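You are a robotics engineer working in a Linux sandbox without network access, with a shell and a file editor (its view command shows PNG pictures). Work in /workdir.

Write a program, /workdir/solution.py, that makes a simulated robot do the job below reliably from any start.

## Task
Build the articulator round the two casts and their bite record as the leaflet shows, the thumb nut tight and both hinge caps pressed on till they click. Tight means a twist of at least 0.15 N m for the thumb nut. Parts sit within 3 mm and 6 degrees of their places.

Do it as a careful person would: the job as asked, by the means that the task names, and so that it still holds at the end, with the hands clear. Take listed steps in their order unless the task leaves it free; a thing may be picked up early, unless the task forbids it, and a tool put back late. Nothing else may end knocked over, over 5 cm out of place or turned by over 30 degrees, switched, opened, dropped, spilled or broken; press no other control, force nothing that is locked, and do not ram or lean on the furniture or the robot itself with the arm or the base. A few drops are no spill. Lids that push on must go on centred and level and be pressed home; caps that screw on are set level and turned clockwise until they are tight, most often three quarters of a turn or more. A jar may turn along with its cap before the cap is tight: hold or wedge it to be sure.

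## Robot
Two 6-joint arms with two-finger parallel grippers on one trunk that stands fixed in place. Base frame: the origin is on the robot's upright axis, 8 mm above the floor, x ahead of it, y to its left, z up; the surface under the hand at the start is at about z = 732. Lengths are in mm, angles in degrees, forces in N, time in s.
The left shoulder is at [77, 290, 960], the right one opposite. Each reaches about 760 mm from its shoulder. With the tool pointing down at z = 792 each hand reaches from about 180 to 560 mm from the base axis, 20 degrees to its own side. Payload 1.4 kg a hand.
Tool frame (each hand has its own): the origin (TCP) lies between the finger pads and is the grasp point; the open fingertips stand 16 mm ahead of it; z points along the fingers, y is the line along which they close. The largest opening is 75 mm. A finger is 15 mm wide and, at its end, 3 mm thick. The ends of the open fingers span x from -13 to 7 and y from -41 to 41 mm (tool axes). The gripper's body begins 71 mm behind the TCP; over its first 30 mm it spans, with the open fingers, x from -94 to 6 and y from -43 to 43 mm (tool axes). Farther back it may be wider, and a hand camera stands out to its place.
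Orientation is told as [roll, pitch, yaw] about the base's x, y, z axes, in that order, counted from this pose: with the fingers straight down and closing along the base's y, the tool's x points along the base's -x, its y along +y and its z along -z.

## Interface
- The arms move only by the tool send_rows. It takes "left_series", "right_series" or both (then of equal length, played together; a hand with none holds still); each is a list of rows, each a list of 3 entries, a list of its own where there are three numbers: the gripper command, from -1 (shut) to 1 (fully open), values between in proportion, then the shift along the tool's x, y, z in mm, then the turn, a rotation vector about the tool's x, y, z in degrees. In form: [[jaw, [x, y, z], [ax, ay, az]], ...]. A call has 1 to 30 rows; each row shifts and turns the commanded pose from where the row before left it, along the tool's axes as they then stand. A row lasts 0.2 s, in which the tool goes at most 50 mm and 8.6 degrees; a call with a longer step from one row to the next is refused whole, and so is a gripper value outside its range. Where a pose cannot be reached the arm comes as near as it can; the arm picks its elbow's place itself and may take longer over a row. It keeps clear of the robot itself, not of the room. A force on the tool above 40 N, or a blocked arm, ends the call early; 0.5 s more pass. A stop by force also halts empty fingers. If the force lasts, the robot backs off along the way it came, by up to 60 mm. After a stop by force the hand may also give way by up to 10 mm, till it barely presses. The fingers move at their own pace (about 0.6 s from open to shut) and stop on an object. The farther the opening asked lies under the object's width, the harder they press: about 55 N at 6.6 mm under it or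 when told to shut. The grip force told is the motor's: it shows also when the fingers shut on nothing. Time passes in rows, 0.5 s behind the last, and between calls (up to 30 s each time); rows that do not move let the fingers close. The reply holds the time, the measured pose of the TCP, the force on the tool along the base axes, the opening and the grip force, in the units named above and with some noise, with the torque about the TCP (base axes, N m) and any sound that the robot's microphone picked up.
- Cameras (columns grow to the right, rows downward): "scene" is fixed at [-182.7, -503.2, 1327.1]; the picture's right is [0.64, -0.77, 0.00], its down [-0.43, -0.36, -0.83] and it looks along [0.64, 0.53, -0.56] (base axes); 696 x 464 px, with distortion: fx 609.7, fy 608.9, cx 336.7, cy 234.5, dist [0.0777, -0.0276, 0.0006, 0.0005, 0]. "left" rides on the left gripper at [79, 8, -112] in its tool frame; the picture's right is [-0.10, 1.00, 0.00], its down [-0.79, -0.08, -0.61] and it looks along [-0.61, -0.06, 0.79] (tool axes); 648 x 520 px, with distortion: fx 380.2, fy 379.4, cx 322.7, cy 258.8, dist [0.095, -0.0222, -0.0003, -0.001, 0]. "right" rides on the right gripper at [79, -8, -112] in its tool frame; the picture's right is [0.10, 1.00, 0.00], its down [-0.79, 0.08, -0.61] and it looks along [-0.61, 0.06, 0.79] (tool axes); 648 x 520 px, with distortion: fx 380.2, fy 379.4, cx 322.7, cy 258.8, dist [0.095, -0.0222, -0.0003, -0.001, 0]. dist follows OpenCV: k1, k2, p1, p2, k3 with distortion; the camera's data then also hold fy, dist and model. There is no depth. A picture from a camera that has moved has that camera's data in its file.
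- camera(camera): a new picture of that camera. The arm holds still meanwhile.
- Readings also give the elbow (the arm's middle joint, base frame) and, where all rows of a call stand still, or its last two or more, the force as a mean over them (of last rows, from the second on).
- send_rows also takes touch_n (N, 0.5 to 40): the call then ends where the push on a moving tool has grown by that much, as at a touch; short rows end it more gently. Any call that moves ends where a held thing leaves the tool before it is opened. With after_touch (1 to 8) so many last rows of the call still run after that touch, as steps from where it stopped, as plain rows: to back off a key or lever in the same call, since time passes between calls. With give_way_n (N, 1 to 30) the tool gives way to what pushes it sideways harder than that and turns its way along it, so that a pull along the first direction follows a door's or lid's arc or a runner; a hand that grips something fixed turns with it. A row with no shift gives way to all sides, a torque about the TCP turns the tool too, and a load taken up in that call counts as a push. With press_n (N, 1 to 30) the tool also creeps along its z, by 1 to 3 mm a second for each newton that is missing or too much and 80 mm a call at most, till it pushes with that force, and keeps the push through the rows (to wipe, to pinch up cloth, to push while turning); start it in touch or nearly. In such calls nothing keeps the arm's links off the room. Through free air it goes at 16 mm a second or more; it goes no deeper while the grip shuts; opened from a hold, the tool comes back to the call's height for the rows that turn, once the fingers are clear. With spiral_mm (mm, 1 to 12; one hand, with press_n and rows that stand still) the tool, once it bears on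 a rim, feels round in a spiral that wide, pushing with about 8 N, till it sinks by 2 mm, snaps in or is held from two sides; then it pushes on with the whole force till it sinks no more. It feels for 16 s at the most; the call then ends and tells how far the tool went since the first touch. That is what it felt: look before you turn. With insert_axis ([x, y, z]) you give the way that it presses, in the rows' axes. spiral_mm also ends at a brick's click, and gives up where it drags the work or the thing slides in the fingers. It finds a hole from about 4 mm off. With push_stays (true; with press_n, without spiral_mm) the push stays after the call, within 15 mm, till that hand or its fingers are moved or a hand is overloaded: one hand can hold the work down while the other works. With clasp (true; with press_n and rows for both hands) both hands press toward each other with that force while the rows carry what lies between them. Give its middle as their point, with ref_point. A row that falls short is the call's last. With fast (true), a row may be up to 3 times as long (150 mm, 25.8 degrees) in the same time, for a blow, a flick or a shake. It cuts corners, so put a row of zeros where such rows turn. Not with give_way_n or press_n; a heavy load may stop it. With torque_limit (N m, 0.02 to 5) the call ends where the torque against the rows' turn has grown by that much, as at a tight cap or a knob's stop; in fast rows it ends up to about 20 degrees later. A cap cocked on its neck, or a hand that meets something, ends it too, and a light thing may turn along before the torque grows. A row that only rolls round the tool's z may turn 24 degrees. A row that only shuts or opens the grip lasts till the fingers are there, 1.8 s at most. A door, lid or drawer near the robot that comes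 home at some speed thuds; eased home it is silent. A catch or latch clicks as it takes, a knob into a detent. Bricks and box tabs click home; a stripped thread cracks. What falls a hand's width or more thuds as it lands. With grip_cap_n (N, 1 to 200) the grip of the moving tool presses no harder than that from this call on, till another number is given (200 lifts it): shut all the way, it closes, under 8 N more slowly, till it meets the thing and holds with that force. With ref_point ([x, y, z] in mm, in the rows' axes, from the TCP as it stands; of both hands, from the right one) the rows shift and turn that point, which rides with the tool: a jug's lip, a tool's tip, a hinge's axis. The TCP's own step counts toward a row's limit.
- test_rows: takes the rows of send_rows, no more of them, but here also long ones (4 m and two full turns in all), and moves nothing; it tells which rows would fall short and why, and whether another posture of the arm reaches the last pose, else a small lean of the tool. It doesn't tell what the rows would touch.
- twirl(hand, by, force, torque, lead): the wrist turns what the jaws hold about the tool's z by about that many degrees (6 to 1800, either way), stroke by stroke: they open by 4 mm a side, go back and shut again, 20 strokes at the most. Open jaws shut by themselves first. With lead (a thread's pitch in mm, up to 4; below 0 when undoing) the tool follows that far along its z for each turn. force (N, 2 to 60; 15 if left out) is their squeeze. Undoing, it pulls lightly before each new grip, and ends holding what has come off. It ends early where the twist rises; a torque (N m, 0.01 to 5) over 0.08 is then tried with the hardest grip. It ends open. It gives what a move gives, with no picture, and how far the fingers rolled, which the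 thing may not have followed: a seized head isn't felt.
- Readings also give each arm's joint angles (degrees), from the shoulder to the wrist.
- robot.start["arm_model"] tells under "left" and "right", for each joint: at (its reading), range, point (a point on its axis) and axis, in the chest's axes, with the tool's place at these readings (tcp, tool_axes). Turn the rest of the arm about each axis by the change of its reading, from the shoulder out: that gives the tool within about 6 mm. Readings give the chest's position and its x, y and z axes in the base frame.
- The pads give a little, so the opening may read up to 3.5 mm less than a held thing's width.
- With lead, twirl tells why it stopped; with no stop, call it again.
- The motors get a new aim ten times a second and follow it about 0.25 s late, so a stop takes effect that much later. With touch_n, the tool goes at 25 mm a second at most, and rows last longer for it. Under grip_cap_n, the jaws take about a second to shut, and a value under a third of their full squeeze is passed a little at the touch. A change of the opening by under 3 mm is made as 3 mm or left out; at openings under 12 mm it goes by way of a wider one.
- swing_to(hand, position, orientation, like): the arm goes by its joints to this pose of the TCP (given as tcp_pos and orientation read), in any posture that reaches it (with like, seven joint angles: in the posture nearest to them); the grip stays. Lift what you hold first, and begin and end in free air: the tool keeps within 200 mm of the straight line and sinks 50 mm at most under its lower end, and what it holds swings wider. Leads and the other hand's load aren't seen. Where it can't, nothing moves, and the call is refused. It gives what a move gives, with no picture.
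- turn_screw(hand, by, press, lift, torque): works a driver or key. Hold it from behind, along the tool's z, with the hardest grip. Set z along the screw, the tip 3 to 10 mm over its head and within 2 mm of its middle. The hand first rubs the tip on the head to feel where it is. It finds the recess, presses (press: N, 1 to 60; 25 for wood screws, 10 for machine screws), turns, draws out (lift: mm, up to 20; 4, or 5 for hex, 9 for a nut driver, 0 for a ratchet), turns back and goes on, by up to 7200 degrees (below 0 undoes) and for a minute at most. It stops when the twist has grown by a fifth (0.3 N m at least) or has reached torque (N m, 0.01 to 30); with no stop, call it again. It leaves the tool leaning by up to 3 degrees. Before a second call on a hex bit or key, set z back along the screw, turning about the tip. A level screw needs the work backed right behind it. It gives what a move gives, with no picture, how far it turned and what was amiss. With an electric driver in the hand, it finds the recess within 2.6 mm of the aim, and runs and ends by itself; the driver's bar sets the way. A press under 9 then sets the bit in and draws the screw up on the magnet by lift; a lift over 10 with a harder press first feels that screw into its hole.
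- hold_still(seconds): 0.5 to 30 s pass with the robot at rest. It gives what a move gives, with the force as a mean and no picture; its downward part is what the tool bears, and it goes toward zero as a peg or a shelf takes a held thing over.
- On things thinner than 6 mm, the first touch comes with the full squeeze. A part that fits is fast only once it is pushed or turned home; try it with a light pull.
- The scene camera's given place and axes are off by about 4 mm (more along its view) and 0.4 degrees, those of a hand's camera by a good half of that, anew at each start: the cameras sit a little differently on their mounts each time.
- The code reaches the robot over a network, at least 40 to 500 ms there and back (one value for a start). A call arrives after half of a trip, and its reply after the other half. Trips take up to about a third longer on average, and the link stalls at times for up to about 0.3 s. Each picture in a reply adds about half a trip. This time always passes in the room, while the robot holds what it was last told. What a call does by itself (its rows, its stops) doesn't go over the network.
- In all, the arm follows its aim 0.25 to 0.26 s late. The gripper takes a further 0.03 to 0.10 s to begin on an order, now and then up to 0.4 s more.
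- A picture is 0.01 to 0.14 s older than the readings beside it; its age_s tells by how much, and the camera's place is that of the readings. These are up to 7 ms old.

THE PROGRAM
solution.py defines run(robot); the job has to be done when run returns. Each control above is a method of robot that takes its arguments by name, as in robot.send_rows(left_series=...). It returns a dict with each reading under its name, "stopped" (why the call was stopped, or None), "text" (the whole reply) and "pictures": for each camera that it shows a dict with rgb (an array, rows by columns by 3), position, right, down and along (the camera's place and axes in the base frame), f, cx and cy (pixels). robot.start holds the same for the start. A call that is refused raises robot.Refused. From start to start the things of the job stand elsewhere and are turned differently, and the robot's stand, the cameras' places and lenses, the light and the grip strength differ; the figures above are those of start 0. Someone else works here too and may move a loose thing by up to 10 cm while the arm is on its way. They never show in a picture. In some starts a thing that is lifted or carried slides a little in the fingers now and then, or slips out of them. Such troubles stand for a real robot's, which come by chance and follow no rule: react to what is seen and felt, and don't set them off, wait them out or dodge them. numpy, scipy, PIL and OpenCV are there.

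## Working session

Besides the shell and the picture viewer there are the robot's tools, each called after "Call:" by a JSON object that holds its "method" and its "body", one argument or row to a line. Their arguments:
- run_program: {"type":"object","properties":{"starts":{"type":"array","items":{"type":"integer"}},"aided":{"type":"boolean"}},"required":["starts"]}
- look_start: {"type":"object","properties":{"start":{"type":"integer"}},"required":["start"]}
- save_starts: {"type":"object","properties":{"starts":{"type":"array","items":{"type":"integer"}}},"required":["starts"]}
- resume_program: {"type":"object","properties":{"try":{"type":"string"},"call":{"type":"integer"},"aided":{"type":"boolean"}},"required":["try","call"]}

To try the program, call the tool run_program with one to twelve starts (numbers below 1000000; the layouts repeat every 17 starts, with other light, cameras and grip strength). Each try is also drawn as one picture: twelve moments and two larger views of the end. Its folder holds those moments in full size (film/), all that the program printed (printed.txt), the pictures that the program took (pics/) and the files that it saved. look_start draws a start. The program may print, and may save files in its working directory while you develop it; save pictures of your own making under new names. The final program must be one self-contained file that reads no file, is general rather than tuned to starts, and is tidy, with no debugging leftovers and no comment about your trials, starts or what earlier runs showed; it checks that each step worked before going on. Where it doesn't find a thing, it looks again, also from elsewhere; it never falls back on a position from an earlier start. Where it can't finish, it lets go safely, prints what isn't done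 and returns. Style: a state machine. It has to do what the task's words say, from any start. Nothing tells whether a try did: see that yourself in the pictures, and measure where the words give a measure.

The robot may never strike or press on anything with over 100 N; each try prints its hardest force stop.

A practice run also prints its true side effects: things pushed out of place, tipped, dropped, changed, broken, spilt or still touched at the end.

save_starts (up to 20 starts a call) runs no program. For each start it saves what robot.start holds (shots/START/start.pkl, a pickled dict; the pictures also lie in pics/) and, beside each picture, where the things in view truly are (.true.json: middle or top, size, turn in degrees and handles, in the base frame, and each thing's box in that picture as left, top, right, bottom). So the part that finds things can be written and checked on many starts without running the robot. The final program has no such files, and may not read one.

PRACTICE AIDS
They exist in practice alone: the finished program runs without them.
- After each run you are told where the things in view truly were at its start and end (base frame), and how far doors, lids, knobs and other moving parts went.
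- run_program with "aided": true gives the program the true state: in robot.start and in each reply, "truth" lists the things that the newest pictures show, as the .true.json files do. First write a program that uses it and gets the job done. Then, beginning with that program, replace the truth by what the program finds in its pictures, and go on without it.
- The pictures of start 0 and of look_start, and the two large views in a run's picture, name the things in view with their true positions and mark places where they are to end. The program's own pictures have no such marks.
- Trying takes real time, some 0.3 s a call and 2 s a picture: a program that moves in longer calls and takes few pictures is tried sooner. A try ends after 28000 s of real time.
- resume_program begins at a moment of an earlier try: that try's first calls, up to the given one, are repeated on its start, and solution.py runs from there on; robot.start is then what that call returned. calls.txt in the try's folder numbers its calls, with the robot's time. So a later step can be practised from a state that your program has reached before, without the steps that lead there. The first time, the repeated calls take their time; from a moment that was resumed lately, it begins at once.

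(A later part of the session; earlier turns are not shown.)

```bash
cd /workdir && cat src/g_hand.py src/h_world.py
```

```text
# ---------------------------------------------------------------------------
# Moving a soft arm exactly: commands lead the joints by their friction and load
# ---------------------------------------------------------------------------

class Setback(Exception):
    """A step did not work."""


CAMERA_MOUNT = {"left": from_twist([80.49, 7.14, -111.49, -0.4973, -0.54676, 1.60152]),
                "right": from_twist([79.49, -6.96, -111.98, -0.53443, -0.48377, 1.41511])}
STIFFNESS = np.radians([80, 80, 80, 10, 10, 10])              # N m per degree
FRICTION = np.array([0.3, 1.35, 0.72, 0.62, 0.6, 0.6])        # degrees that a moving joint trails
SMALLEST_STEP = np.array([0.25, 0.17, 0.6, 0.14, 0.15, 0.5])  # degrees; smaller steps are lost in stick and slip
WIDE_OPEN = 75.0
PAD = np.array([0.0, 0.0, 10.0])


class Hand:
    def __init__(self, robot, belief, name):
        self.robot, self.name = robot, name
        self.reply = robot.start
        self.linkage = Linkage(belief, name, self.read_joints())
        self.tool = Node(belief, self.linkage, np.eye(4), spread(0.5, 0.1))
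        self.camera = Node(belief, self.tool, CAMERA_MOUNT[name], spread(2.5, 0.25))
        self.told_mount = inverse(self.read_pose()) @ View(robot.start["pictures"][name]).told
        self.command, self.load, self.friction = self.joints, np.zeros(6), FRICTION
        self.opening, self.squeeze = WIDE_OPEN, 30.0
        self.in_step = False
        self.other = None

    def reading(self, what):
        return np.array(self.reply[f"{self.name}_{what}"], float)

    def read_pose(self):
        turn = Rotation.from_euler("xyz", self.reading("orientation"), degrees=True)
        return pose(self.reading("tcp_pos"), turn.as_matrix() @ DOWNWARD)

    def read_joints(self):
        """The joint angles, with the rounding of their readings taken out by way of the pose's."""
        joints, told = np.delete(self.reading("joint angles"), 2), self.read_pose()
        points, axes, tool = chain(self.name, joints)
        slopes = np.c_[np.radians(np.cross(axes, tool[:3, 3] - points)), axes, np.eye(6)].T
        misses = np.r_[told[:3, 3] - tool[:3, 3], np.degrees(to_twist(told @ inverse(tool))[3:]), np.zeros(6)]
        return joints + np.linalg.lstsq(slopes, misses, rcond=None)[0]

    @property
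    def joints(self):
        return self.linkage.joints

    @property
    def gap(self):
        return float(self.reading("finger_gap"))

    def joints_for(self, tool):
        return self.linkage.joints_for(tool @ inverse(self.tool.rest))

    def tool_at(self, joints):
        return self.linkage.tool_at(joints) @ self.tool.rest

    def take(self, reply):
        self.reply = reply
        self.linkage.follow(self.read_joints())

    def picture(self):
        view = View(self.robot.camera(camera=self.name)["pictures"][self.name])
        self.linkage.follow(backward(self.name, view.told @ inverse(self.told_mount)))
        return view

    def heard(self, sound):
        return sound in self.reply["text"].lower()

    def synchronise(self):
        """Makes the commanded pose a known one; rows only tell steps from it."""
        here = self.read_pose()
        try:
            self.take(self.robot.swing_to(hand=self.name, position=self.reading("tcp_pos").tolist(),
                                          orientation=self.reading("orientation").tolist()))
            self.in_step = True
        except self.robot.Refused:
            return
        self.command = backward(self.name, here)

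    def rows_to(self, command):
        for count in itertools.count(1):
            poses = [forward(self.name, joints) for joints in np.linspace(self.command, command, count + 1)]
            steps = np.array([to_twist(inverse(a) @ b) for a, b in zip(poses, poses[1:])])
            if norm(steps[:, :3]).max() < 48 and norm(steps[:, 3:]).max() < np.radians(8.4):
                self.command, jaw = command, 2 * self.opening / WIDE_OPEN - 1
                return [[jaw, step[:3].tolist(), np.degrees(step[3:]).tolist()] for step in steps]

    def send(self, commands, **options):
        rows = [row for command in commands for row in self.rows_to(command)]
        for first in range(0, len(rows), 30):
            series = {f"{self.name}_series": rows[first:first + 30]}
            self.take(self.robot.send_rows(**series, grip_cap_n=self.squeeze, **options))
            reasons = [f"{key}: {text}" for key, text in self.reply.items()
                       if text and (key.startswith("stopped") or "out of reach" in key)]
            if reasons:
                self.command, self.in_step = self.joints, False
                raise Setback(reasons[0])

    def follow(self, path, extra=0.0, free=True, **options):
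        """Goes through these joint angles and comes to rest; extra is the lead for a force to be exerted."""
        before, path = self.joints, np.vstack([self.joints, path, *[path[-1]] * 3])
        way = np.tanh(np.diff(path[:-3], axis=0) / 0.02)
        lead = self.friction * np.vstack([0.8 * way[0], way, way[-1], way[-1], 0.4 * way[-1]])
        self.send(path + self.load + lead + extra, **options)
        if free:
            steady = np.abs(way[-3:].mean(0)) > 0.95
            short = np.clip(path[-1] - self.joints, -1, 1) * steady * np.where(np.abs(path[-1] - before) > 1.5, 1, 0.6)
            self.load = self.load + 0.55 * short
            self.friction = np.clip(self.friction + 0.15 * short * way[-1], 0.7 * FRICTION, 1.6 * FRICTION)

    def line(self, start, goal, pace):
        """Joint angles along a straight way between two sets of them, pace mm apart."""
        a, b = self.tool_at(start), self.tool_at(goal)
        count = int(max(norm(b[:3, 3] - a[:3, 3]), 4 * np.abs(goal - start).max()) / pace) + 1
        swung = np.linspace(start, goal, count + 1)[1:]
        straight = np.array([self.joints_for(pose(position, self.tool_at(joints)[:3, :3]))
                             for joints, position in zip(swung, np.linspace(a[:3, 3], b[:3, 3], count + 1)[1:])])
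        return straight if min(map(leeway, straight)) > -1 else swung

    def glide(self, goal, pace=8.0, free=True):
        joints = self.joints_for(goal)
        if leeway(joints) < -4:
            raise Setback("the arm does not reach there")
        self.follow(self.line(self.joints, joints, pace), free=free)

    def missing(self, goal, point):
        """The shift of a point of the tool, and the turn, that would bring the tool to the goal."""
        here = self.tool.placed
        return np.r_[apply(goal, point) - apply(here, point), to_twist(goal @ inverse(here))[3:]]

    def lead_for(self, joints, point, force, twist=0.0):
        """The lead of the joints for a force at a point of the tool and a twist about the upright."""
        torques = joint_torques(self.name, joints, force, apply(forward(self.name, joints), point))
        return (torques + twist * chain(self.name, joints)[1][:, 2]) / STIFFNESS

    def step_to(self, goal, point, slack=1.0):
        """The joints' step to a goal near by; where the elbow or the trunk joint would jump, the wrist makes up for it."""
        twists = self.linkage.twists(self.joints)
        twists[:3] += np.cross(twists[3:].T, apply(self.tool.placed, point)).T
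        weights, missing, moving = np.array([1, 1, 0.6, 30, 30, 50]), self.missing(goal, point), np.ones(6, bool)
        for joint in (2, 0, 0):
            step = np.linalg.lstsq(weights[:, None] * twists * moving, weights * missing, rcond=1e-6)[0]
            moving[joint] = abs(step[joint]) > SMALLEST_STEP[joint]
        moving &= np.abs(step) > SMALLEST_STEP * [1, slack, 1, slack, slack, slack]
        return moving * (step + np.sign(step) * JOINT_PLAY + self.linkage.play)

    def creep(self, goal, point, push=0.0, free=True):
        path = np.linspace(self.joints, self.joints + self.step_to(goal, point), 3)[1:]
        self.follow(path, self.lead_for(self.joints, point, -push * UP), free)

    def settle(self, goal, point=PAD, slack=1.0):
        for _ in range(6):
            step = self.step_to(goal, point, slack)
            if not step.any():
                return
            if np.abs(step).max() > 3:
                self.glide(goal)
            else:
                self.creep(goal, point)

    def relax(self):
        self.send(np.linspace(self.command, self.joints + self.load, 3)[1:])

    def set_jaws(self, opening, squeeze=None):
        self.opening, self.squeeze = float(np.clip(opening, 0, WIDE_OPEN)), squeeze or self.squeeze
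        self.send([self.command] * (3 if opening else 7))


# ---------------------------------------------------------------------------
# Finding the things and keeping track of them
# ---------------------------------------------------------------------------

MODEL_ERROR = spread(0.15, 0.1)
ANYWHERE = spread([40, 40, 0.15], [0.15, 0.15, 15])
NUDGED = spread([4, 4, 0.1], [0.1, 0.1, 5])
PLAY = spread([1.5, 1.5, 0.5], [0.8, 0.8, 2])
SLID = spread(3, 5)
GOOD_FIT = 0.5


class Thing(Node):
    def __init__(self, belief, name, kind, seat=None, base=None):
        self.name, self.kind, self.shape, self.seat, self.base = name, kind, kind.shape, seat, base
        self.found, self.seated, self.misses = False, False, 0
        super().__init__(belief, None, np.eye(4), np.zeros((6, 6)))

    def attach(self, parent, rest, doubt):
        super().attach(parent, rest, self.possible(doubt))

    def possible(self, doubt):
        """A round thing's turn about its own axis neither shows nor matters."""
        keep = np.array([1, 1, 1, 1, 1, self.kind.period != ROUND])
        return doubt * keep * keep[:, None]

    @property
    def middle(self):
        return apply(self.placed, self.shape.middle)

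    def turns(self):
        return [upright(0, 0, 0, yaw) for yaw in np.arange(0, 360, self.kind.period)]


class World:
    def __init__(self, robot):
        self.robot, self.belief = robot, Belief()
        self.bench = Node(self.belief, None, pose((0, 0, 738)), spread([0, 0, 15], [0.03, 0.03, 0]))
        self.left, self.right = self.hands = [Hand(robot, self.belief, name) for name in SIDE]
        self.left.other, self.right.other = self.right, self.left
        self.frame, self.leaflet, self.stand = fixtures = [
            Thing(self.belief, *named) for named in (("frame", FRAME), ("leaflet", LEAFLET), ("stand", STAND))]
        self.named = {thing.name: thing for thing in fixtures}
        for name, kind, seat, base in STEPS:
            self.named[name] = Thing(self.belief, name, kind, pose(seat), self.named[base])
        self.things = list(self.named.values())
        self.parts = self.things[len(fixtures):]
        self.site = None

    def calibrate(self, hand):
        """Finds how the camera sits on its mount from the outlines of the fingers."""
        for opening in (38, WIDE_OPEN):
            hand.set_jaws(opening)
            fit = Fit(hand.picture(), finger_outlines(hand.gap), *self.belief.expect(hand.camera, hand.tool), reach=20)
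            if fit.score > GOOD_FIT:
                self.belief.learn(hand.camera, hand.tool, fit.at, fit.information, fit.pull)

    def look(self, hand):
        """Takes a picture and learns from it; gives the things that it confirms."""
        return Sight(self, hand, hand.picture()).study()

    def jostle(self):
        """The frame and all that is on it may have shifted under a touch."""
        self.belief.loosen(self.frame, NUDGED / 200, 1.0)
        for part in self.parts:
            if part.parent is self.frame:
                self.belief.loosen(part, part.possible(PLAY / 9), 1.0)

    def seat_of(self, part):
        """Where the part belongs: as drawn on the frame, but centred on what it goes onto."""
        drawn = self.frame.placed @ part.seat
        if part.base is self.frame:
            return drawn
        carried = part.base.placed @ inverse(part.base.seat) @ part.seat
        return shifted(drawn, (apply(carried, part.kind.lead) - apply(drawn, part.kind.lead)) * [1, 1, 0])

    def on_bench(self, position):
        if self.site is None:
            return 250 < position[0] < 750 and abs(position[1]) < 400
        x, y, _ = apply(inverse(self.site), position)
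        return -220 < x < 370 and -520 < y < 470


class Sight:
    """What one picture tells of the world."""

    def __init__(self, world, hand, view):
        self.world, self.belief, self.hand, self.camera, self.view = world, world.belief, hand, hand.camera, view

    def study(self):
        world, confirmed = self.world, []
        for thing in world.things:
            if thing.found and self.track(thing):
                confirmed.append(thing)
        for thing in world.things:
            if not thing.found and (thing is world.frame or world.frame.parent) and self.find(thing):
                confirmed.append(thing)
        return confirmed

    def screens(self, thing, at):
        """The solids that may hide the thing, in the camera's axes."""
        screens = screens_of(gripper_shape(round(self.hand.gap)), inverse(self.camera.rest))
        middle, back = apply(at, thing.shape.middle), inverse(self.camera.placed)
        for other in self.world.things:
            if other is not thing and other.found:
                other_at = back @ other.placed
                there = apply(other_at, other.shape.middle)
                if norm(unit(there) - unit(middle)) < other.shape.radius / norm(there) + thing.shape.radius / norm(middle) + 0.05:
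                    screens += screens_of(other.shape, other_at)
        return screens

    def fit(self, thing, expected, doubt, screens):
        """The best fit within the doubt, by way of a search where that spans more than a few pixels."""
        shape, view = thing.shape, self.view
        outline = Outline(view, shape, expected, screens, None)
        if len(outline.points) > 8:
            slopes = outline.slopes(expected)
            blur = np.sqrt(np.percentile(((slopes @ doubt) * slopes).sum(1), 85))
            if blur > 2.5:
                steps = int(min(2.5 * np.sqrt(doubt[5, 5]) * shape.radius / 3, 4))
                guesses = [expected @ from_twist([0, 0, 0, 0, 0, 3 * k / shape.radius]) for k in range(-steps, steps + 1)]
                reach = 2 * int(min(1.5 * blur + 2, 45))
                for _, start in search(view, shape, guesses, screens, reach, thing.kind.colour):
                    return Fit(view, shape, expected, doubt, screens, 8, start)
        return Fit(view, shape, expected, doubt, screens, 5)

    def track(self, thing):
        expected, doubt = self.belief.expect(self.camera, thing)
        middle = apply(expected, thing.shape.middle)
        if middle[2] < 30 or norm(middle[:2]) - thing.shape.radius > middle[2]:
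            return False
        screens = self.screens(thing, expected)
        fit = self.fit(thing, expected, doubt + MODEL_ERROR, screens)
        if fit.seen < 0.2:
            return False
        loose = thing.parent is self.world.bench
        if fit.score < 0.8 and fit.seen > 0.35:
            slack = thing.possible(NUDGED if loose else self.slack(thing))
            moved = self.fit(thing, expected, doubt + MODEL_ERROR + slack, screens)
            if moved.score > max(fit.score + 0.12, GOOD_FIT + 0.05) and moved.seen > 0.3:
                self.belief.loosen(thing, slack, 1.0)
                fit = moved
        if fit.score > GOOD_FIT:
            thing.misses = 0
            self.learn(thing, fit)
            return True
        if loose and fit.seen > 0.5 and fit.score < 0.3 and thing is not self.world.leaflet:
            thing.found = False
        return False

    def slack(self, thing):
        """A held thing slides along the pads and turns about the line between them."""
        if thing.parent is not self.hand.tool:
            return PLAY if thing.seated else SLID
        carry = adjoint(inverse(thing.rest) @ pose(PAD))
        return carry @ spread([3, 0.3, 3], [2, 7, 2]) @ carry.T

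    def learn(self, thing, fit):
        error = MODEL_ERROR * (100 if thing is self.world.leaflet else 1)
        self.belief.learn(self.camera, thing, fit.at, fit.information, fit.pull, error)

    def find(self, thing):
        world = self.world
        if thing.name in IN_STAND:
            return False
        bench, doubt = self.belief.expect(self.camera, world.bench)
        if thing is world.leaflet:
            site = inverse(world.bench.placed) @ world.site
            candidates, reach = [[site @ upright(x, y, 0, yaw) for x in range(190, 320, 30)
                                  for y in range(-120, 121, 40) for yaw in (-4, 0, 4)]], 24
        else:
            candidates, reach = (self.blobs if thing.kind.colour else self.sweep)(thing, bench), 16
        best = None
        for rests in candidates:
            screens = self.screens(thing, bench @ rests[0])
            guesses = [bench @ rest for rest in rests]
            for _, start in search(self.view, thing.shape, guesses, screens, reach + 2 * int(thing.shape.radius / 12) % 24,
                                   thing.kind.colour, 3):
                rest = inverse(bench) @ start
                rest = upright(*self.on_plane(bench, start[:3, 3], 0)[:2], 0, yaw_of(rest))
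                carry = adjoint(inverse(rest))
                prior = carry @ doubt @ carry.T + thing.possible(ANYWHERE) + MODEL_ERROR
                fit = Fit(self.view, thing.shape, bench @ rest, prior, screens, 8)
                if self.convincing(thing, fit) and (best is None or fit.score > best[0].score):
                    best = fit, rest
        if best is None:
            return False
        thing.attach(world.bench, best[1], ANYWHERE)
        thing.found = True
        self.learn(thing, best[0])
        if world.site is None:
            world.site = thing.placed
        if thing is world.stand:
            self.fill_stand()
        return True

    def convincing(self, thing, fit):
        if thing is self.world.leaflet:
            return fit.score > 0.45 and fit.seen > 0.2
        if fit.score < 0.6 or fit.seen < 0.6:
            return False
        if not thing.kind.colour:
            return True
        outline = fit.outline
        inner = (outline.pixels - 3 * outline.normals)[outline.contour]
        return self.view.sample(inner[None], self.view.colour(thing.kind.colour)).mean() > 0.3

    def fill_stand(self):
        """The posts and the pin stand in the stand's holes; each is confirmed before it is gripped."""
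        world = self.world
        nearer = min(world.stand.turns(), key=lambda turn: norm(apply(world.stand.placed @ turn, IN_STAND["left post"])
                                                                - world.frame.middle))
        for name, hole in IN_STAND.items():
            thing = world.named[name]
            if thing.parent in (None, world.stand):
                lean = 2.0 if thing.kind is PIN else 0.5
                thing.attach(world.stand, nearer @ pose(hole), spread([0.4, 0.4, 0.3], [lean, lean, 1.5]))
                thing.found = True

    @staticmethod
    def on_plane(bench, ray, height):
        """Where a ray meets the level plane at a height over the bench, in the bench's axes."""
        eye, way = inverse(bench)[:3, 3], ray @ bench[:3, :3]
        return eye + way * (height - eye[2]) / min(way[2], -1e-6)

    def vacant(self, thing, position):
        """Whether the thing could lie there: on the bench, and not where another thing is."""
        position = apply(self.world.bench.placed, position)
        others = [other for other in self.world.things if other.found and other is not thing]
        solids = [solid for other in others for solid in screens_of(other.shape, other.placed)]
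        return self.world.on_bench(position) and not any((planes @ np.r_[position, 1]).max() < 3 for planes in solids)

    def blobs(self, thing, bench):
        """For each patch of the thing's colour and size, the ways in which the thing might lie there."""
        mask = (self.view.colour(thing.kind.colour) > 0.5).astype(np.uint8)
        for corners in gripper_shape(round(self.hand.gap)).corners:
            hull = cv2.convexHull(self.view.project(apply(inverse(self.camera.rest), corners)).astype(np.int32))
            cv2.polylines(cv2.fillConvexPoly(mask, hull, 0), [hull], True, 0, 9)
        mask = cv2.morphologyEx(mask, cv2.MORPH_OPEN, np.ones((3, 3), np.uint8))
        _, _, stats, centres = cv2.connectedComponentsWithStats(mask)
        found = []
        for area, ray in zip(stats[1:, cv2.CC_STAT_AREA], self.view.rays(centres)[1:]):
            position = self.on_plane(bench, ray, thing.shape.middle[2])
            size = thing.shape.radius * self.view.focal[0] / max(apply(bench, position)[2], 1)
            if 0.4 < area / size ** 2 < 5 and self.vacant(thing, position):
                yaws = np.arange(0, thing.kind.period, 15 if thing.shape.radius < 60 else 7.5)
                found.append((-area, [upright(*position[:2], 0, yaw) for yaw in yaws]))
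        return [rests for _, rests in sorted(found, key=lambda item: item[0])[:5]]

    def sweep(self, thing, bench, cell=1.5):
        """The likeliest places of the thing's outline, in the picture redrawn as if taken from straight above."""
        y, x = np.mgrid[-560:660:cell, 180:860:cell].astype(np.float32)
        coarse = np.stack([x, y, np.full_like(x, thing.shape.box[1, 2])], -1)
        pixels = self.view.project(apply(bench, coarse))
        rows, columns = np.nonzero(self.view.inside(pixels))
        if not len(rows):
            return []
        window = np.s_[rows.min():rows.max() + 1, columns.min():columns.max() + 1]
        x, y, pixels = x[window], y[window], pixels[window]
        shown = padded(self.view.inside(pixels).astype(np.float32), 0)
        maps = [layer * shown for layer in edge_maps(self.view.sample(pixels))]
        points, _, outward, _, contour = thing.shape.seen_from(1e4 * UP + 1)
        chosen = np.flatnonzero(contour)[::max(1, contour.sum() // 60)]
        found = []
        for yaw in np.arange(0, thing.kind.period, 4 if thing.kind.period != ROUND else ROUND):
            offsets = np.round(points[chosen] @ rot("z", yaw).T / cell).astype(int) + SEARCH_PAD
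            score = sum(maps[b][row:row + x.shape[0]:2, column:column + x.shape[1]:2]
                        for b, (column, row, _) in zip(direction_bins(outward[chosen] @ rot("z", yaw).T), offsets))
            _, top, _, (column, row) = cv2.minMaxLoc(score)
            position = np.array([x[2 * row, 2 * column], y[2 * row, 2 * column], thing.shape.middle[2]])
            if top > 0.4 * len(chosen) and self.vacant(thing, position):
                found.append((-top, [upright(*position[:2], 0, yaw)]))
        return [rests for _, rests in sorted(found, key=lambda item: item[0])[:4]]
```

```bash
cd /workdir && cat src/i_planner.py dev/wrapper.py dev/build.py dev/ed.py
```

```text
# ---------------------------------------------------------------------------
# Choosing grasps and ways that are within reach and clear of everything
# ---------------------------------------------------------------------------

TILTS = (-30, -15, 0, 12, 24, 36, 46, 54)
SPARE_OPENING = 16.0
CARRY_HEIGHT = 75.0
STOPOVER_COST = 4.0
STROKE_STEP = 8.0
PARKED = np.array([-20.0, -13.0, 108.0, 60.0, 90.0, 0.0])


def block(*spans):
    return halfspaces(list(itertools.product(*spans)))


TRUNK = [block((-200, 168), (-470, 470), (820, 905)), block((-200, 50), (-50, 50), (0, 1800))]
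BENCH = block((-200, 1500), (-1500, 1500), (-100, 0))
SURROUNDINGS = [block((-400, 500), (-1200, -495), (-100, 185)), block((50, 500), (-1200, -570), (0, 420)),
                block((345, 600), (-1200, 1200), (0, 1200)), block((-200, 500), (462, 1200), (0, 70))]
WRIST_BALLS = np.array([(x, y, -88, 20) for x in (-78, -55, -32, -10) for y in (-34, -11, 11, 34)]
                       + [(-44, 0, z, 38) for z in (-120, -145, -170)]
                       + [(x, 0, -132 + 0.2 * x, 12) for x in (5, 25, 45, 62)] + [(84, 0, -119, 23)], float)


@functools.lru_cache(maxsize=None)
def gripper_balls(gap):
    """Rows of centre and radius that fill the fingers, the wrist and the camera."""
    balls, sections = [], np.array(FINGER_SECTIONS[::-1], float)
    for z in (14, 9, 3, -4, -12, -21, -32, -45, -60):
        back, inner, outer = (np.interp(z, sections[:, 0], column) for column in sections.T[1:])
        radius = (outer - inner) / 2
        for x in np.linspace(back + radius, 6.2 - radius, int((6.2 - back) / (5 + radius)) + 2):
            balls += [(x, side * (gap / 2 + inner + radius), z, radius) for side in (1, -1)]
    return np.vstack([balls, WRIST_BALLS])


def arm_balls(hand, joints, tool_balls):
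    points = chain(hand.name, joints)[0]
    links = np.vstack([np.linspace(points[2], points[3], 7), points[3:5].mean(0)])
    return (np.vstack([apply(hand.tool_at(joints), tool_balls[:, :3]), links]),
            np.r_[tool_balls[:, 3], np.full(len(links), 45.0)])


class Room:
    """All that one arm has to keep clear of, but for the part that it handles."""

    def __init__(self, world, hand, part=None):
        self.hand, self.bench = hand, world.bench.placed[2, 3]
        self.things = []
        for thing in world.things:
            if thing.found and thing is not part:
                margin = [0, 0, 0, 8 * (thing is world.leaflet)]
                self.things += [planes - margin for planes in screens_of(thing.shape, thing.placed)]
        solids = self.things + TRUNK + [BENCH @ inverse(world.bench.placed)]
        if world.site is not None:
            solids += [planes @ inverse(world.site) for planes in SURROUNDINGS]
        self.planes, self.firsts = np.vstack(solids), np.cumsum([0] + [len(planes) for planes in solids[:-1]])
        self.other = arm_balls(hand.other, hand.other.joints, gripper_balls(WIDE_OPEN)[::-3])

    def distances(self, points):
        return np.maximum.reduceat(self.planes[:, :3] @ points.T + self.planes[:, 3:], self.firsts).min(0)

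    def clearance(self, joints, tool_balls):
        centres, radii = arm_balls(self.hand, joints, tool_balls)
        between = (cdist(centres, self.other[0]) - self.other[1]).min(1) - 20
        return (np.minimum(self.distances(centres), between) - radii).min()

    def way(self, goal, held=None):
        """Legs of joint angles from here to the goal: up, across and down."""
        hand, balls = self.hand, gripper_balls(round(self.hand.gap))
        if held:
            balls = np.vstack([balls, np.c_[apply(held.rest, held.shape.skin), np.full(len(held.shape.skin), 2.0)]])
        ends = [hand.tool_at(joints) for joints in (hand.joints, goal)]
        heights = [(apply(end, balls[:, :3])[:, 2] - balls[:, 3]).min() - self.bench for end in ends]
        wanted = [min(self.clearance(hand.joints, balls) - 2, 8), 18, min(self.clearance(goal, balls) - 2, 8)]
        direct = hand.line(hand.joints, goal, 15)
        if len(direct) < 6 and min(self.clearance(joints, balls) for joints in direct) > min(wanted):
            return [direct]
        best = -np.inf, None
        for level, pull in itertools.product(CARRY_HEIGHT + np.arange(0, 160, 25), (0, 60, 130)):
            stops = [hand.joints, *(self.above(end, level - height, pull) for end, height in zip(ends, heights)), goal]
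            legs = [hand.line(a, b, pace) for a, b, pace in zip(stops, stops[1:], (15, 22, 15))]
            short = min(min(self.clearance(joints, balls) for joints in leg) - need for leg, need in zip(legs, wanted))
            if short > best[0]:
                best = short, [leg for leg, start in zip(legs, stops) if np.abs(leg[-1] - start).max() > 0.5]
            if short > 0:
                break
        if best[0] < -8:
            raise Setback("there is no clear way")
        return best[1]

    def above(self, tool, rise, pull):
        inward = unit((SHOULDER * [1, SIDE[self.hand.name], 1] - tool[:3, 3]) * [1, 1, 0])
        joints = self.hand.joints_for(shifted(tool, max(rise, 0) * UP + pull * inward))
        return np.clip(joints, JOINT_LOW + 1, JOINT_HIGH - 1)

    def strain(self, tool, rise):
        """How awkward it is for the arm to go straight up and down between the tool's pose and the rise above it."""
        cost = 0.0
        for lift in (0, rise):
            joints = self.hand.joints_for(shifted(tool, lift * UP))
            if leeway(joints) < 2:
                return np.inf
            cost += (max(0, 10 - leeway(joints)) / 8) ** 2 + (max(0, 60 - joints[2]) / 25) ** 2
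            cost += (joints[5] / 130) ** 2 + ((joints[4] - 90) / 50) ** 2
        return cost

    def crowding(self, tool, rise, opening, watched):
        """How near the arm comes to other things there, and whether they hide the watched point."""
        balls = gripper_balls(opening).copy()
        balls[:, 3] += np.clip(0.12 * (9 - balls[:, 2]), 0, 5)
        clear = min(self.clearance(self.hand.joints_for(shifted(tool, lift * UP)), balls) for lift in (4, rise / 2, rise))
        eye = apply(tool, self.hand.camera.rest[:3, 3]) + rise / 2 * UP
        if clear < 0.5:
            return np.inf
        return (max(0, 6 - clear) / 2) ** 2 + 0.7 * hidden(self.things, eye, watched[None])[0]


@dataclass
class Move:
    """One carry of a part; pick and place are the tool's poses in the part's axes."""
    cost: float
    hand: Hand
    grip: Grip
    pick: np.ndarray
    place: np.ndarray
    stopover: tuple = None      # what it is put on and where, if that is not yet its seat

    @property
    def opening(self):
        return min(self.grip.width + SPARE_OPENING, WIDE_OPEN)


def hover(part, grip):
    """How far above its grasp the tool is clear of the part, and the part is clear of its seat."""
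    return max(part.shape.box[1, 2] - grip.low + 14, 30)


def grasp_of(grip, tilt):
    """The tool's pose in the part's axes, with the fingers leaning away from the camera by the tilt."""
    reach = 5.5 * np.cos(np.radians(tilt)) + 6 * abs(np.sin(np.radians(tilt)))
    return upright(grip.x, 0, grip.low + reach, grip.yaw) @ pose(rotation=rot("y", -tilt) @ DOWNWARD) @ pose(-PAD)


class Planner:
    def __init__(self, world, part):
        self.world, self.part = world, part
        self.rooms = [Room(world, hand, part) for hand in world.hands]
        for room in self.rooms:
            room.other = arm_balls(room.hand.other, PARKED, WRIST_BALLS)

    def holds(self, at, mouth=0.0):
        """For each hand, grip and tilt that will do for the part at that pose: the cost and the grasp."""
        table, watched = {}, apply(at, self.part.shape.middle)
        for room, grip, tilt in itertools.product(self.rooms, self.part.kind.grips, TILTS):
            rise, opening = max(hover(self.part, grip), mouth + 15), min(grip.width + SPARE_OPENING, WIDE_OPEN)
            grasps = [turn @ grasp_of(grip, tilt) for turn in self.part.turns()]
            strains = [room.strain(at @ grasp, rise) + (grip.cost + (tilt / 35) ** 2) / 2 for grasp in grasps]
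            best = np.inf
            for i in np.argsort(strains):
                if strains[i] >= best:
                    break
                cost = strains[i] + room.crowding(at @ grasps[i], rise, opening, watched)
                if cost < best:
                    best, table[room.hand, grip, tilt] = cost, (cost, grasps[i])
        return table

    @staticmethod
    def join(picks, places, stopover=None):
        moves = [Move(cost + places[key][0], *key[:2], grasp, places[key][1], stopover)
                 for key, (cost, grasp) in picks.items() if key in places]
        return min(moves, key=lambda move: move.cost, default=Move(np.inf, None, None, None, None))

    def next_move(self):
        """Straight to the seat if one grasp serves at both ends, else to a stopover from where one does."""
        part = self.part
        picks, places = self.holds(part.placed), self.holds(self.world.seat_of(part), part.kind.mouth)
        move = self.join(picks, places)
        total = move.cost
        for parent, rest in self.stopovers():
            if total < STOPOVER_COST + 2:
                break
            between = self.holds(parent.placed @ rest, 20)
            first = self.join(picks, between, (parent, rest))
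            cost = first.cost + self.join(between, places).cost + STOPOVER_COST
            if cost < total:
                move, total = first, cost
        if total == np.inf:
            raise Setback(f"no grasp takes the {part.name} to its seat")
        return move

    def stroke(self):
        """The hand, and the grasps from first to last, for the longest clockwise turn of the part where it is."""
        part, best = self.part, (0, None, None)
        grip, at = part.kind.grips[0], pose(part.placed[:3, 3])
        for room, tilt in itertools.product(self.rooms, (15, 8, 24, 36)):
            grasps, worth = [], -abs(tilt - 15) / 5
            for yaw in np.arange(176, -180, -STROKE_STEP):
                grasps.append(upright(0, 0, 0, yaw) @ grasp_of(grip, tilt))
                cost = room.strain(at @ grasps[-1], 3)
                if cost > 4 or room.crowding(at @ grasps[-1], 10, grip.width + SPARE_OPENING, part.middle) > 6:
                    grasps, worth = [], -abs(tilt - 15) / 5
                    continue
                worth += 1 - cost / 8
                if worth > best[0]:
                    best = worth, room.hand, list(grasps)
        if best[0] < 3:
            raise Setback("neither hand can turn it")
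        return best[1:]

    def stopovers(self):
        world, part = self.world, self.part
        if part.kind is POST:
            for other in world.parts:
                if other.kind is POST and other is not part and other.parent is not world.frame:
                    yield world.frame, other.seat
        if part.name in IN_STAND:
            return
        reach = norm(part.shape.skin[:, :2]).max()
        grid = np.array(list(itertools.product(np.arange(-170 + reach, 150, 20), np.arange(-420, 421, 20), [0])))
        spots = apply(world.site, grid)
        solids = self.rooms[0].things
        free = np.min([(np.c_[spots + 8 * UP, np.ones(len(spots))] @ planes.T).max(1) for planes in solids], 0)
        spots = spots[free > reach + 12]
        far = norm(spots[:, :2] - [380, 0]) + 0.6 * norm(spots - part.middle)
        for _ in range(4):
            if len(spots):
                spot = spots[np.argmin(far)]
                for yaw in np.arange(0, part.kind.period, 30):
                    yield world.bench, upright(*apply(inverse(world.bench.placed), spot)[:2], 0, yaw)
                spots, far = spots[norm(spots - spot) > 70], far[norm(spots - spot) > 70]


# ---- development wrapper: logging only ----
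import pickle, time, traceback, io, os
np.set_printoptions(suppress=True, linewidth=220, precision=2)
RESUME = None
_log = []
_T0 = time.process_time()
def log(*a):
    _log.append(' '.join(('%.2f' % x if isinstance(x, float) else str(x)) for x in a))
def tw(a):
    return to_twist(a) * [1, 1, 1, 57.3, 57.3, 57.3]
class Spy:
    def __init__(s, robot):
        s.r = robot; s.start = robot.start; s.Refused = robot.Refused; s.n = 0; s.pics = 0; s.calls = []; s.truth = {}; s.clock = 0; s.last = robot.start
    def __getattr__(s, name):
        f = getattr(s.r, name)
        def g(**k):
            try: rep = f(**k)
            except s.Refused as e:
                log('   REFUSED', name, e); raise
            s.n += 1; s.pics += name == 'camera'
            s.calls.append((name, k, {a: b for a, b in rep.items() if a != 'pictures'}))
            if name == 'camera': s.truth = rep.get('truth', [])
            if 'clock' in rep: s.clock = rep['clock']; s.last = rep
            odd = {a: b for a, b in rep.items() if b and not a.startswith(('left_', 'right_', 'chest', 'left joints', 'right joints')) and a not in ('text', 'truth', 'pictures', 'clock')}
            if odd: log('   #%d' % s.n, name, odd)
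            return rep
        return g
_study = Sight.study; _fit = Sight.fit; _learn = Sight.learn; _track = Sight.track
def study(s):
    s.fits = {}; s.learned = {}; t = time.process_time()
    before = {x: (x.found, s.belief.expect(s.camera, x)[0]) for x in s.world.things if x.parent}
    out = _study(s)
    spy = s.world.robot
    im = (255 * (s.view.rgb[..., ::-1] / 255.) ** .8).astype(np.uint8); im = cv2.resize(im, None, fx=1.5, fy=1.5, interpolation=cv2.INTER_CUBIC)
    words = []
    for x, f in {**s.fits, **s.learned}.items():
        if f.seen < 0.2: continue
        words.append('%s%s %d/%d' % ('' if x in out else '!', ('+' if x in out and not before.get(x, [0])[0] else '') + x.name[0] + x.name.split()[-1][:3], f.score * 100, f.seen * 100))
        o = f.outline; miss, clear = o.misses(f.at, .7)
        for p, m, c in zip(s.view.project(apply(f.at, o.points)), miss, clear):
            q = (p + .5) * 1.5 - .5
            cv2.circle(im, (int(q[0] * 16), int(q[1] * 16)), 9, ((0, 255, 0) if x in out else (0, 255, 255)) if abs(m) < 1 and c > .3 else (0, 0, 255), -1, cv2.LINE_AA, 4)
    cv2.imwrite('v%04d.jpg' % spy.n, im[::-1, ::-1], [cv2.IMWRITE_JPEG_QUALITY, 88])
    log('  look #%d p%d %s %.1fs' % (spy.n, spy.pics, s.hand.name[0], time.process_time() - t), ', '.join(words))
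    for x in (s.world.frame, JOB.part):
        if x in out and x in before: log('      surprise', x.name, tw(inverse(before[x][1]) @ s.belief.expect(s.camera, x)[0]))
    if JOB.part and JOB.part.kind is NUT and not JOB.held and JOB.part.parent is s.world.frame: log('      NUT', *[tw(inverse(s.world.frame.placed @ x.seat) @ x.placed).round(1) for x in (JOB.part, s.world.named['arm'])])
    if JOB.held: log('      to target', tw(inverse(JOB.target) @ JOB.part.placed))
    return out
def fit(s, thing, *a):
    f = _fit(s, thing, *a)
    if thing not in s.fits or f.score > s.fits[thing].score: s.fits[thing] = f
    return f
def learn(s, thing, f):
    s.learned[thing] = f; return _learn(s, thing, f)
Sight.study, Sight.fit, Sight.learn = study, fit, learn
_creep = Hand.creep; _follow = Hand.follow; _jaws = Hand.set_jaws
D6 = np.array([1, 1, 1, 57.3, 57.3, 57.3])
def creep(s, goal, point, push=0.0, free=True, **k):
    a = s.missing(goal, point) * D6; q = s.joints; _creep(s, goal, point, push, free, **k)
    log('    creep #%d' % s.robot.n, a.round(1), '->', (s.missing(goal, point) * D6).round(1), 'dq', (s.joints - q).round(2), 'F', s.reading('ft_force'), *(['push %.1f h %.2f' % (push, JOB.height)] if JOB.held and not free else []))
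def follow(s, path, *a, **k):
    _follow(s, path, *a, **k)
    if len(path) > 2: log('    follow #%d' % s.robot.n, s.name[0], len(path), s.tool.placed[:3, 3].round(0), 'q', s.joints.round(0), 'err', s.joints - path[-1], 'load', s.load, 'fr', s.friction)
_send = Hand.send
def send(s, c, **k):
    import sys
    who = sys._getframe(1).f_code.co_name; a = s.tool.placed; _send(s, c, **k)
    if who in ('twist', 'press'): log('    %s #%d' % (who, s.robot.n), 'moved', -s.missing(a, PAD) * D6, 'lag', s.command - s.joints - s.load, 'F', s.reading('ft_force'), 'T', s.reading('torque'), 'h %.2f' % JOB.height, s.gap)
Hand.send = send
def jaws(s, *a, **k):
    _jaws(s, *a, **k); log('    jaws #%d' % s.robot.n, a, s.gap, s.reading('grip_force'), 'F', s.reading('ft_force'))
Hand.creep, Hand.follow, Hand.set_jaws = creep, follow, jaws
_CONST = lambda: {k: v for k, v in globals().items() if isinstance(v, (Kind, type)) and getattr(v, '__module__', None) == Kind.__module__}
class _P(pickle.Pickler):
    def persistent_id(s, o):
        if isinstance(o, Spy): return 'robot'
        if not hasattr(s, 'ids'):
            s.ids = {id(v): k for k, v in _CONST().items()}; s.ids.update({id(v.shape): k + '.shape' for k, v in _CONST().items() if isinstance(v, Kind)})
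        return s.ids.get(id(o))
class _U(pickle.Unpickler):
    def persistent_load(s, k): return s.spy if k == 'robot' else eval(k)
def snapshot(job, name):
    for h in job.world.hands: h.reply = {k: v for k, v in h.reply.items() if k != 'pictures'}
    with open('s%04d_%s.pkl' % (job.robot.n, name), 'wb') as f: _P(f, 1).dump(job)
def _state(name):
    f = getattr(Job, name)
    @functools.wraps(f)
    def g(s):
        log('%s %s #%d t=%.0f cpu=%.0f' % (name.upper(), s.part.name if s.part else '', s.robot.n, s.robot.clock, time.process_time() - _T0))
        if name in SNAP: snapshot(s, name)
        try: out = f(s)
        except Exception as e:
            log('  SETBACK', repr(e)); raise
        finally: open('log.txt', 'w').write('\n'.join(_log) + '\n')
        if name == 'plan' and s.move: log('   ', s.move.hand.name, s.move.grip, 'tilt %.0f cost %.1f' % (np.degrees(np.arcsin(-s.move.pick[2, 0])), s.move.cost), 'stopover' if s.move.stopover else '')
        if name == 'verify': log('    seat error', tw(inverse(s.world.frame.placed @ s.part.seat) @ s.part.placed))
        if name in ('survey', 'finish'):
            for x in s.world.things: log('   ', x.name, x.found, x.seated, x.middle.round(1), '%.1f %.1f' % (wrap(yaw_of(x.placed) - 90), tilt_of(x.placed)))
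            log('    bench', s.world.bench.placed[2, 3])
        return out
    setattr(Job, name, g)
SNAP = ('choose', 'insert', 'tighten', 'press', 'recover', 'inspect')
STATES = 'prepare survey search choose plan approach grip lift carry insert tighten press release verify recover inspect finish'.split()
def run(robot):
    global JOB
    for n in STATES:
        if hasattr(Job, n): _state(n)
    spy = Spy(robot)
    try:
        if RESUME:
            u = _U(open(RESUME, 'rb')); u.spy = spy; JOB = u.load()
            n, name = os.path.basename(RESUME)[1:-4].split('_'); spy.n = int(n)
            JOB.prepare = getattr(JOB, name)
        else: JOB = Job(spy)
        JOB.run()
    except Exception: log(traceback.format_exc()); print(traceback.format_exc()[-700:])
    open('log.txt', 'w').write('\n'.join(_log) + '\n'); pickle.dump(spy.calls, open('calls.pkl', 'wb'))
    print('calls %d pics %d clock %.0f cpu %.0f' % (spy.n, spy.pics, spy.clock, time.process_time() - _T0))
"""python3 dev/build.py [final] [extra.py ...]: concatenates src (and the dev wrapper) into solution.py"""
import glob,sys
text=''.join(open(f).read().rstrip('\n')+'\n\n\n' for f in sorted(glob.glob('/workdir/src/*.py')))
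if 'final' not in sys.argv:
    text+=open('/workdir/dev/wrapper.py').read()
    for f in sys.argv[1:]: text+='\n\n'+open(f).read()
open('/workdir/solution.py','w').write(text.rstrip('\n')+'\n')
compile(text,'solution.py','exec');print(text.count('\n'),'lines')
def sub(p,a,b):
    p='/workdir/'+(p if '/' in p else 'src/'+p);s=open(p).read();assert s.count(a)==1,(p,a,s.count(a));open(p,'w').write(s.replace(a,b))
def between(p,a,b,new):
    """replaces from a up to (not including) b; b None = end of file"""
    p='/workdir/'+(p if '/' in p else 'src/'+p);s=open(p).read();assert s.count(a)==1,(p,a,s.count(a));i=s.index(a);j=s.index(b,i+1) if b else len(s)
    open(p,'w').write(s[:i]+new+s[j:])
```

```bash
cd /workdir && ls runs/015_start0 | head -150 | tr '\n' ' '; echo; grep -n "^[A-Z]" runs/015_start0/log.txt | tail -40; grep -n "seat error" runs/015_start0/log.txt
```

```text
calls.pkl calls.txt film film.png log.txt pics printed.txt s0033_choose.pkl s0047_insert.pkl s0074_choose.pkl s0090_insert.pkl s0114_choose.pkl s0133_insert.pkl s0150_choose.pkl s0164_insert.pkl s0182_choose.pkl s0196_insert.pkl s0214_choose.pkl s0230_insert.pkl s0251_choose.pkl s0272_insert.pkl s0298_choose.pkl s0315_insert.pkl s0379_choose.pkl s0398_insert.pkl s0418_choose.pkl s0433_insert.pkl s0458_tighten.pkl solution.py v0014.jpg v0016.jpg v0018.jpg v0020.jpg v0022.jpg v0025.jpg v0027.jpg v0029.jpg v0031.jpg v0033.jpg v0038.jpg v0040.jpg v0044.jpg v0048.jpg v0050.jpg v0061.jpg v0074.jpg v0079.jpg v0082.jpg v0087.jpg v0091.jpg v0094.jpg v0101.jpg v0114.jpg v0120.jpg v0123.jpg v0130.jpg v0134.jpg v0136.jpg v0150.jpg v0155.jpg v0157.jpg v0161.jpg v0165.jpg v0167.jpg v0182.jpg v0187.jpg v0189.jpg v0193.jpg v0197.jpg v0199.jpg v0214.jpg v0220.jpg v0222.jpg v0227.jpg v0231.jpg v0234.jpg v0251.jpg v0257.jpg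 v0260.jpg v0269.jpg v0273.jpg v0276.jpg v0298.jpg v0304.jpg v0307.jpg v0312.jpg v0316.jpg v0321.jpg v0339.jpg v0352.jpg v0365.jpg v0379.jpg v0386.jpg v0389.jpg v0395.jpg v0399.jpg v0402.jpg v0418.jpg v0423.jpg v0425.jpg v0430.jpg v0434.jpg v0437.jpg v0445.jpg v0461.jpg v0464.jpg 
395:RELEASE left post #248 t=449 cpu=13
398:VERIFY left post #250 t=454 cpu=13
402:CHOOSE left post #251 t=454 cpu=14
403:PLAN left post #251 t=454 cpu=14
405:APPROACH left post #251 t=454 cpu=14
414:GRIP left post #257 t=474 cpu=14
426:LIFT left post #267 t=493 cpu=14
432:CARRY left post #269 t=496 cpu=15
436:INSERT left post #272 t=504 cpu=15
464:RELEASE left post #295 t=542 cpu=15
467:VERIFY left post #297 t=546 cpu=15
472:CHOOSE left post #298 t=546 cpu=16
473:PLAN right post #298 t=546 cpu=16
475:APPROACH right post #298 t=546 cpu=16
483:GRIP right post #304 t=561 cpu=16
491:LIFT right post #310 t=573 cpu=16
496:CARRY right post #312 t=576 cpu=16
500:INSERT right post #315 t=585 cpu=16
571:RELEASE right post #376 t=684 cpu=18
574:VERIFY right post #378 t=689 cpu=18
578:CHOOSE right post #379 t=689 cpu=19
579:PLAN arm #379 t=689 cpu=19
581:APPROACH arm #379 t=689 cpu=19
591:GRIP arm #386 t=710 cpu=19
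600:LIFT arm #393 t=722 cpu=19
606:CARRY arm #395 t=725 cpu=20
610:INSERT arm #398 t=735 cpu=20
632:RELEASE arm #415 t=762 cpu=21
635:VERIFY arm #417 t=766 cpu=21
640:CHOOSE arm #418 t=766 cpu=21
641:PLAN thumb nut #418 t=766 cpu=21
643:APPROACH thumb nut #418 t=766 cpu=21
650:GRIP thumb nut #423 t=776 cpu=22
657:LIFT thumb nut #428 t=786 cpu=22
662:CARRY thumb nut #430 t=788 cpu=22
666:INSERT thumb nut #433 t=797 cpu=22
697:RELEASE thumb nut #456 t=833 cpu=24
700:TIGHTEN thumb nut #458 t=837 cpu=24
718:Traceback (most recent call last):
730:AttributeError: 'Thing' object has no attribute 'fastened'
120:    seat error [ 0.81 -0.12  0.51 -0.17  0.12 -0.17]
185:    seat error [ 0.25 -0.26  1.01 -0.08 -0.61 -0.41]
241:    seat error [-0.1  -0.48  0.66  0.01 -0.12  0.27]
294:    seat error [-0.04 -0.54  0.51 -0.    0.62 -0.05]
345:    seat error [ 2.49 -1.65  0.26 -0.24  0.09 -0.01]
401:    seat error [  -0.06 -110.31    0.74   -0.16    0.74   -0.32]
471:    seat error [-0.53  0.14  0.51  0.05  0.2   0.13]
577:    seat error [ 0.41  0.11  0.86 -0.17 -0.11  0.35]
639:    seat error [ 1.12 -1.19  0.98 -0.85 -0.54 -0.21]
```

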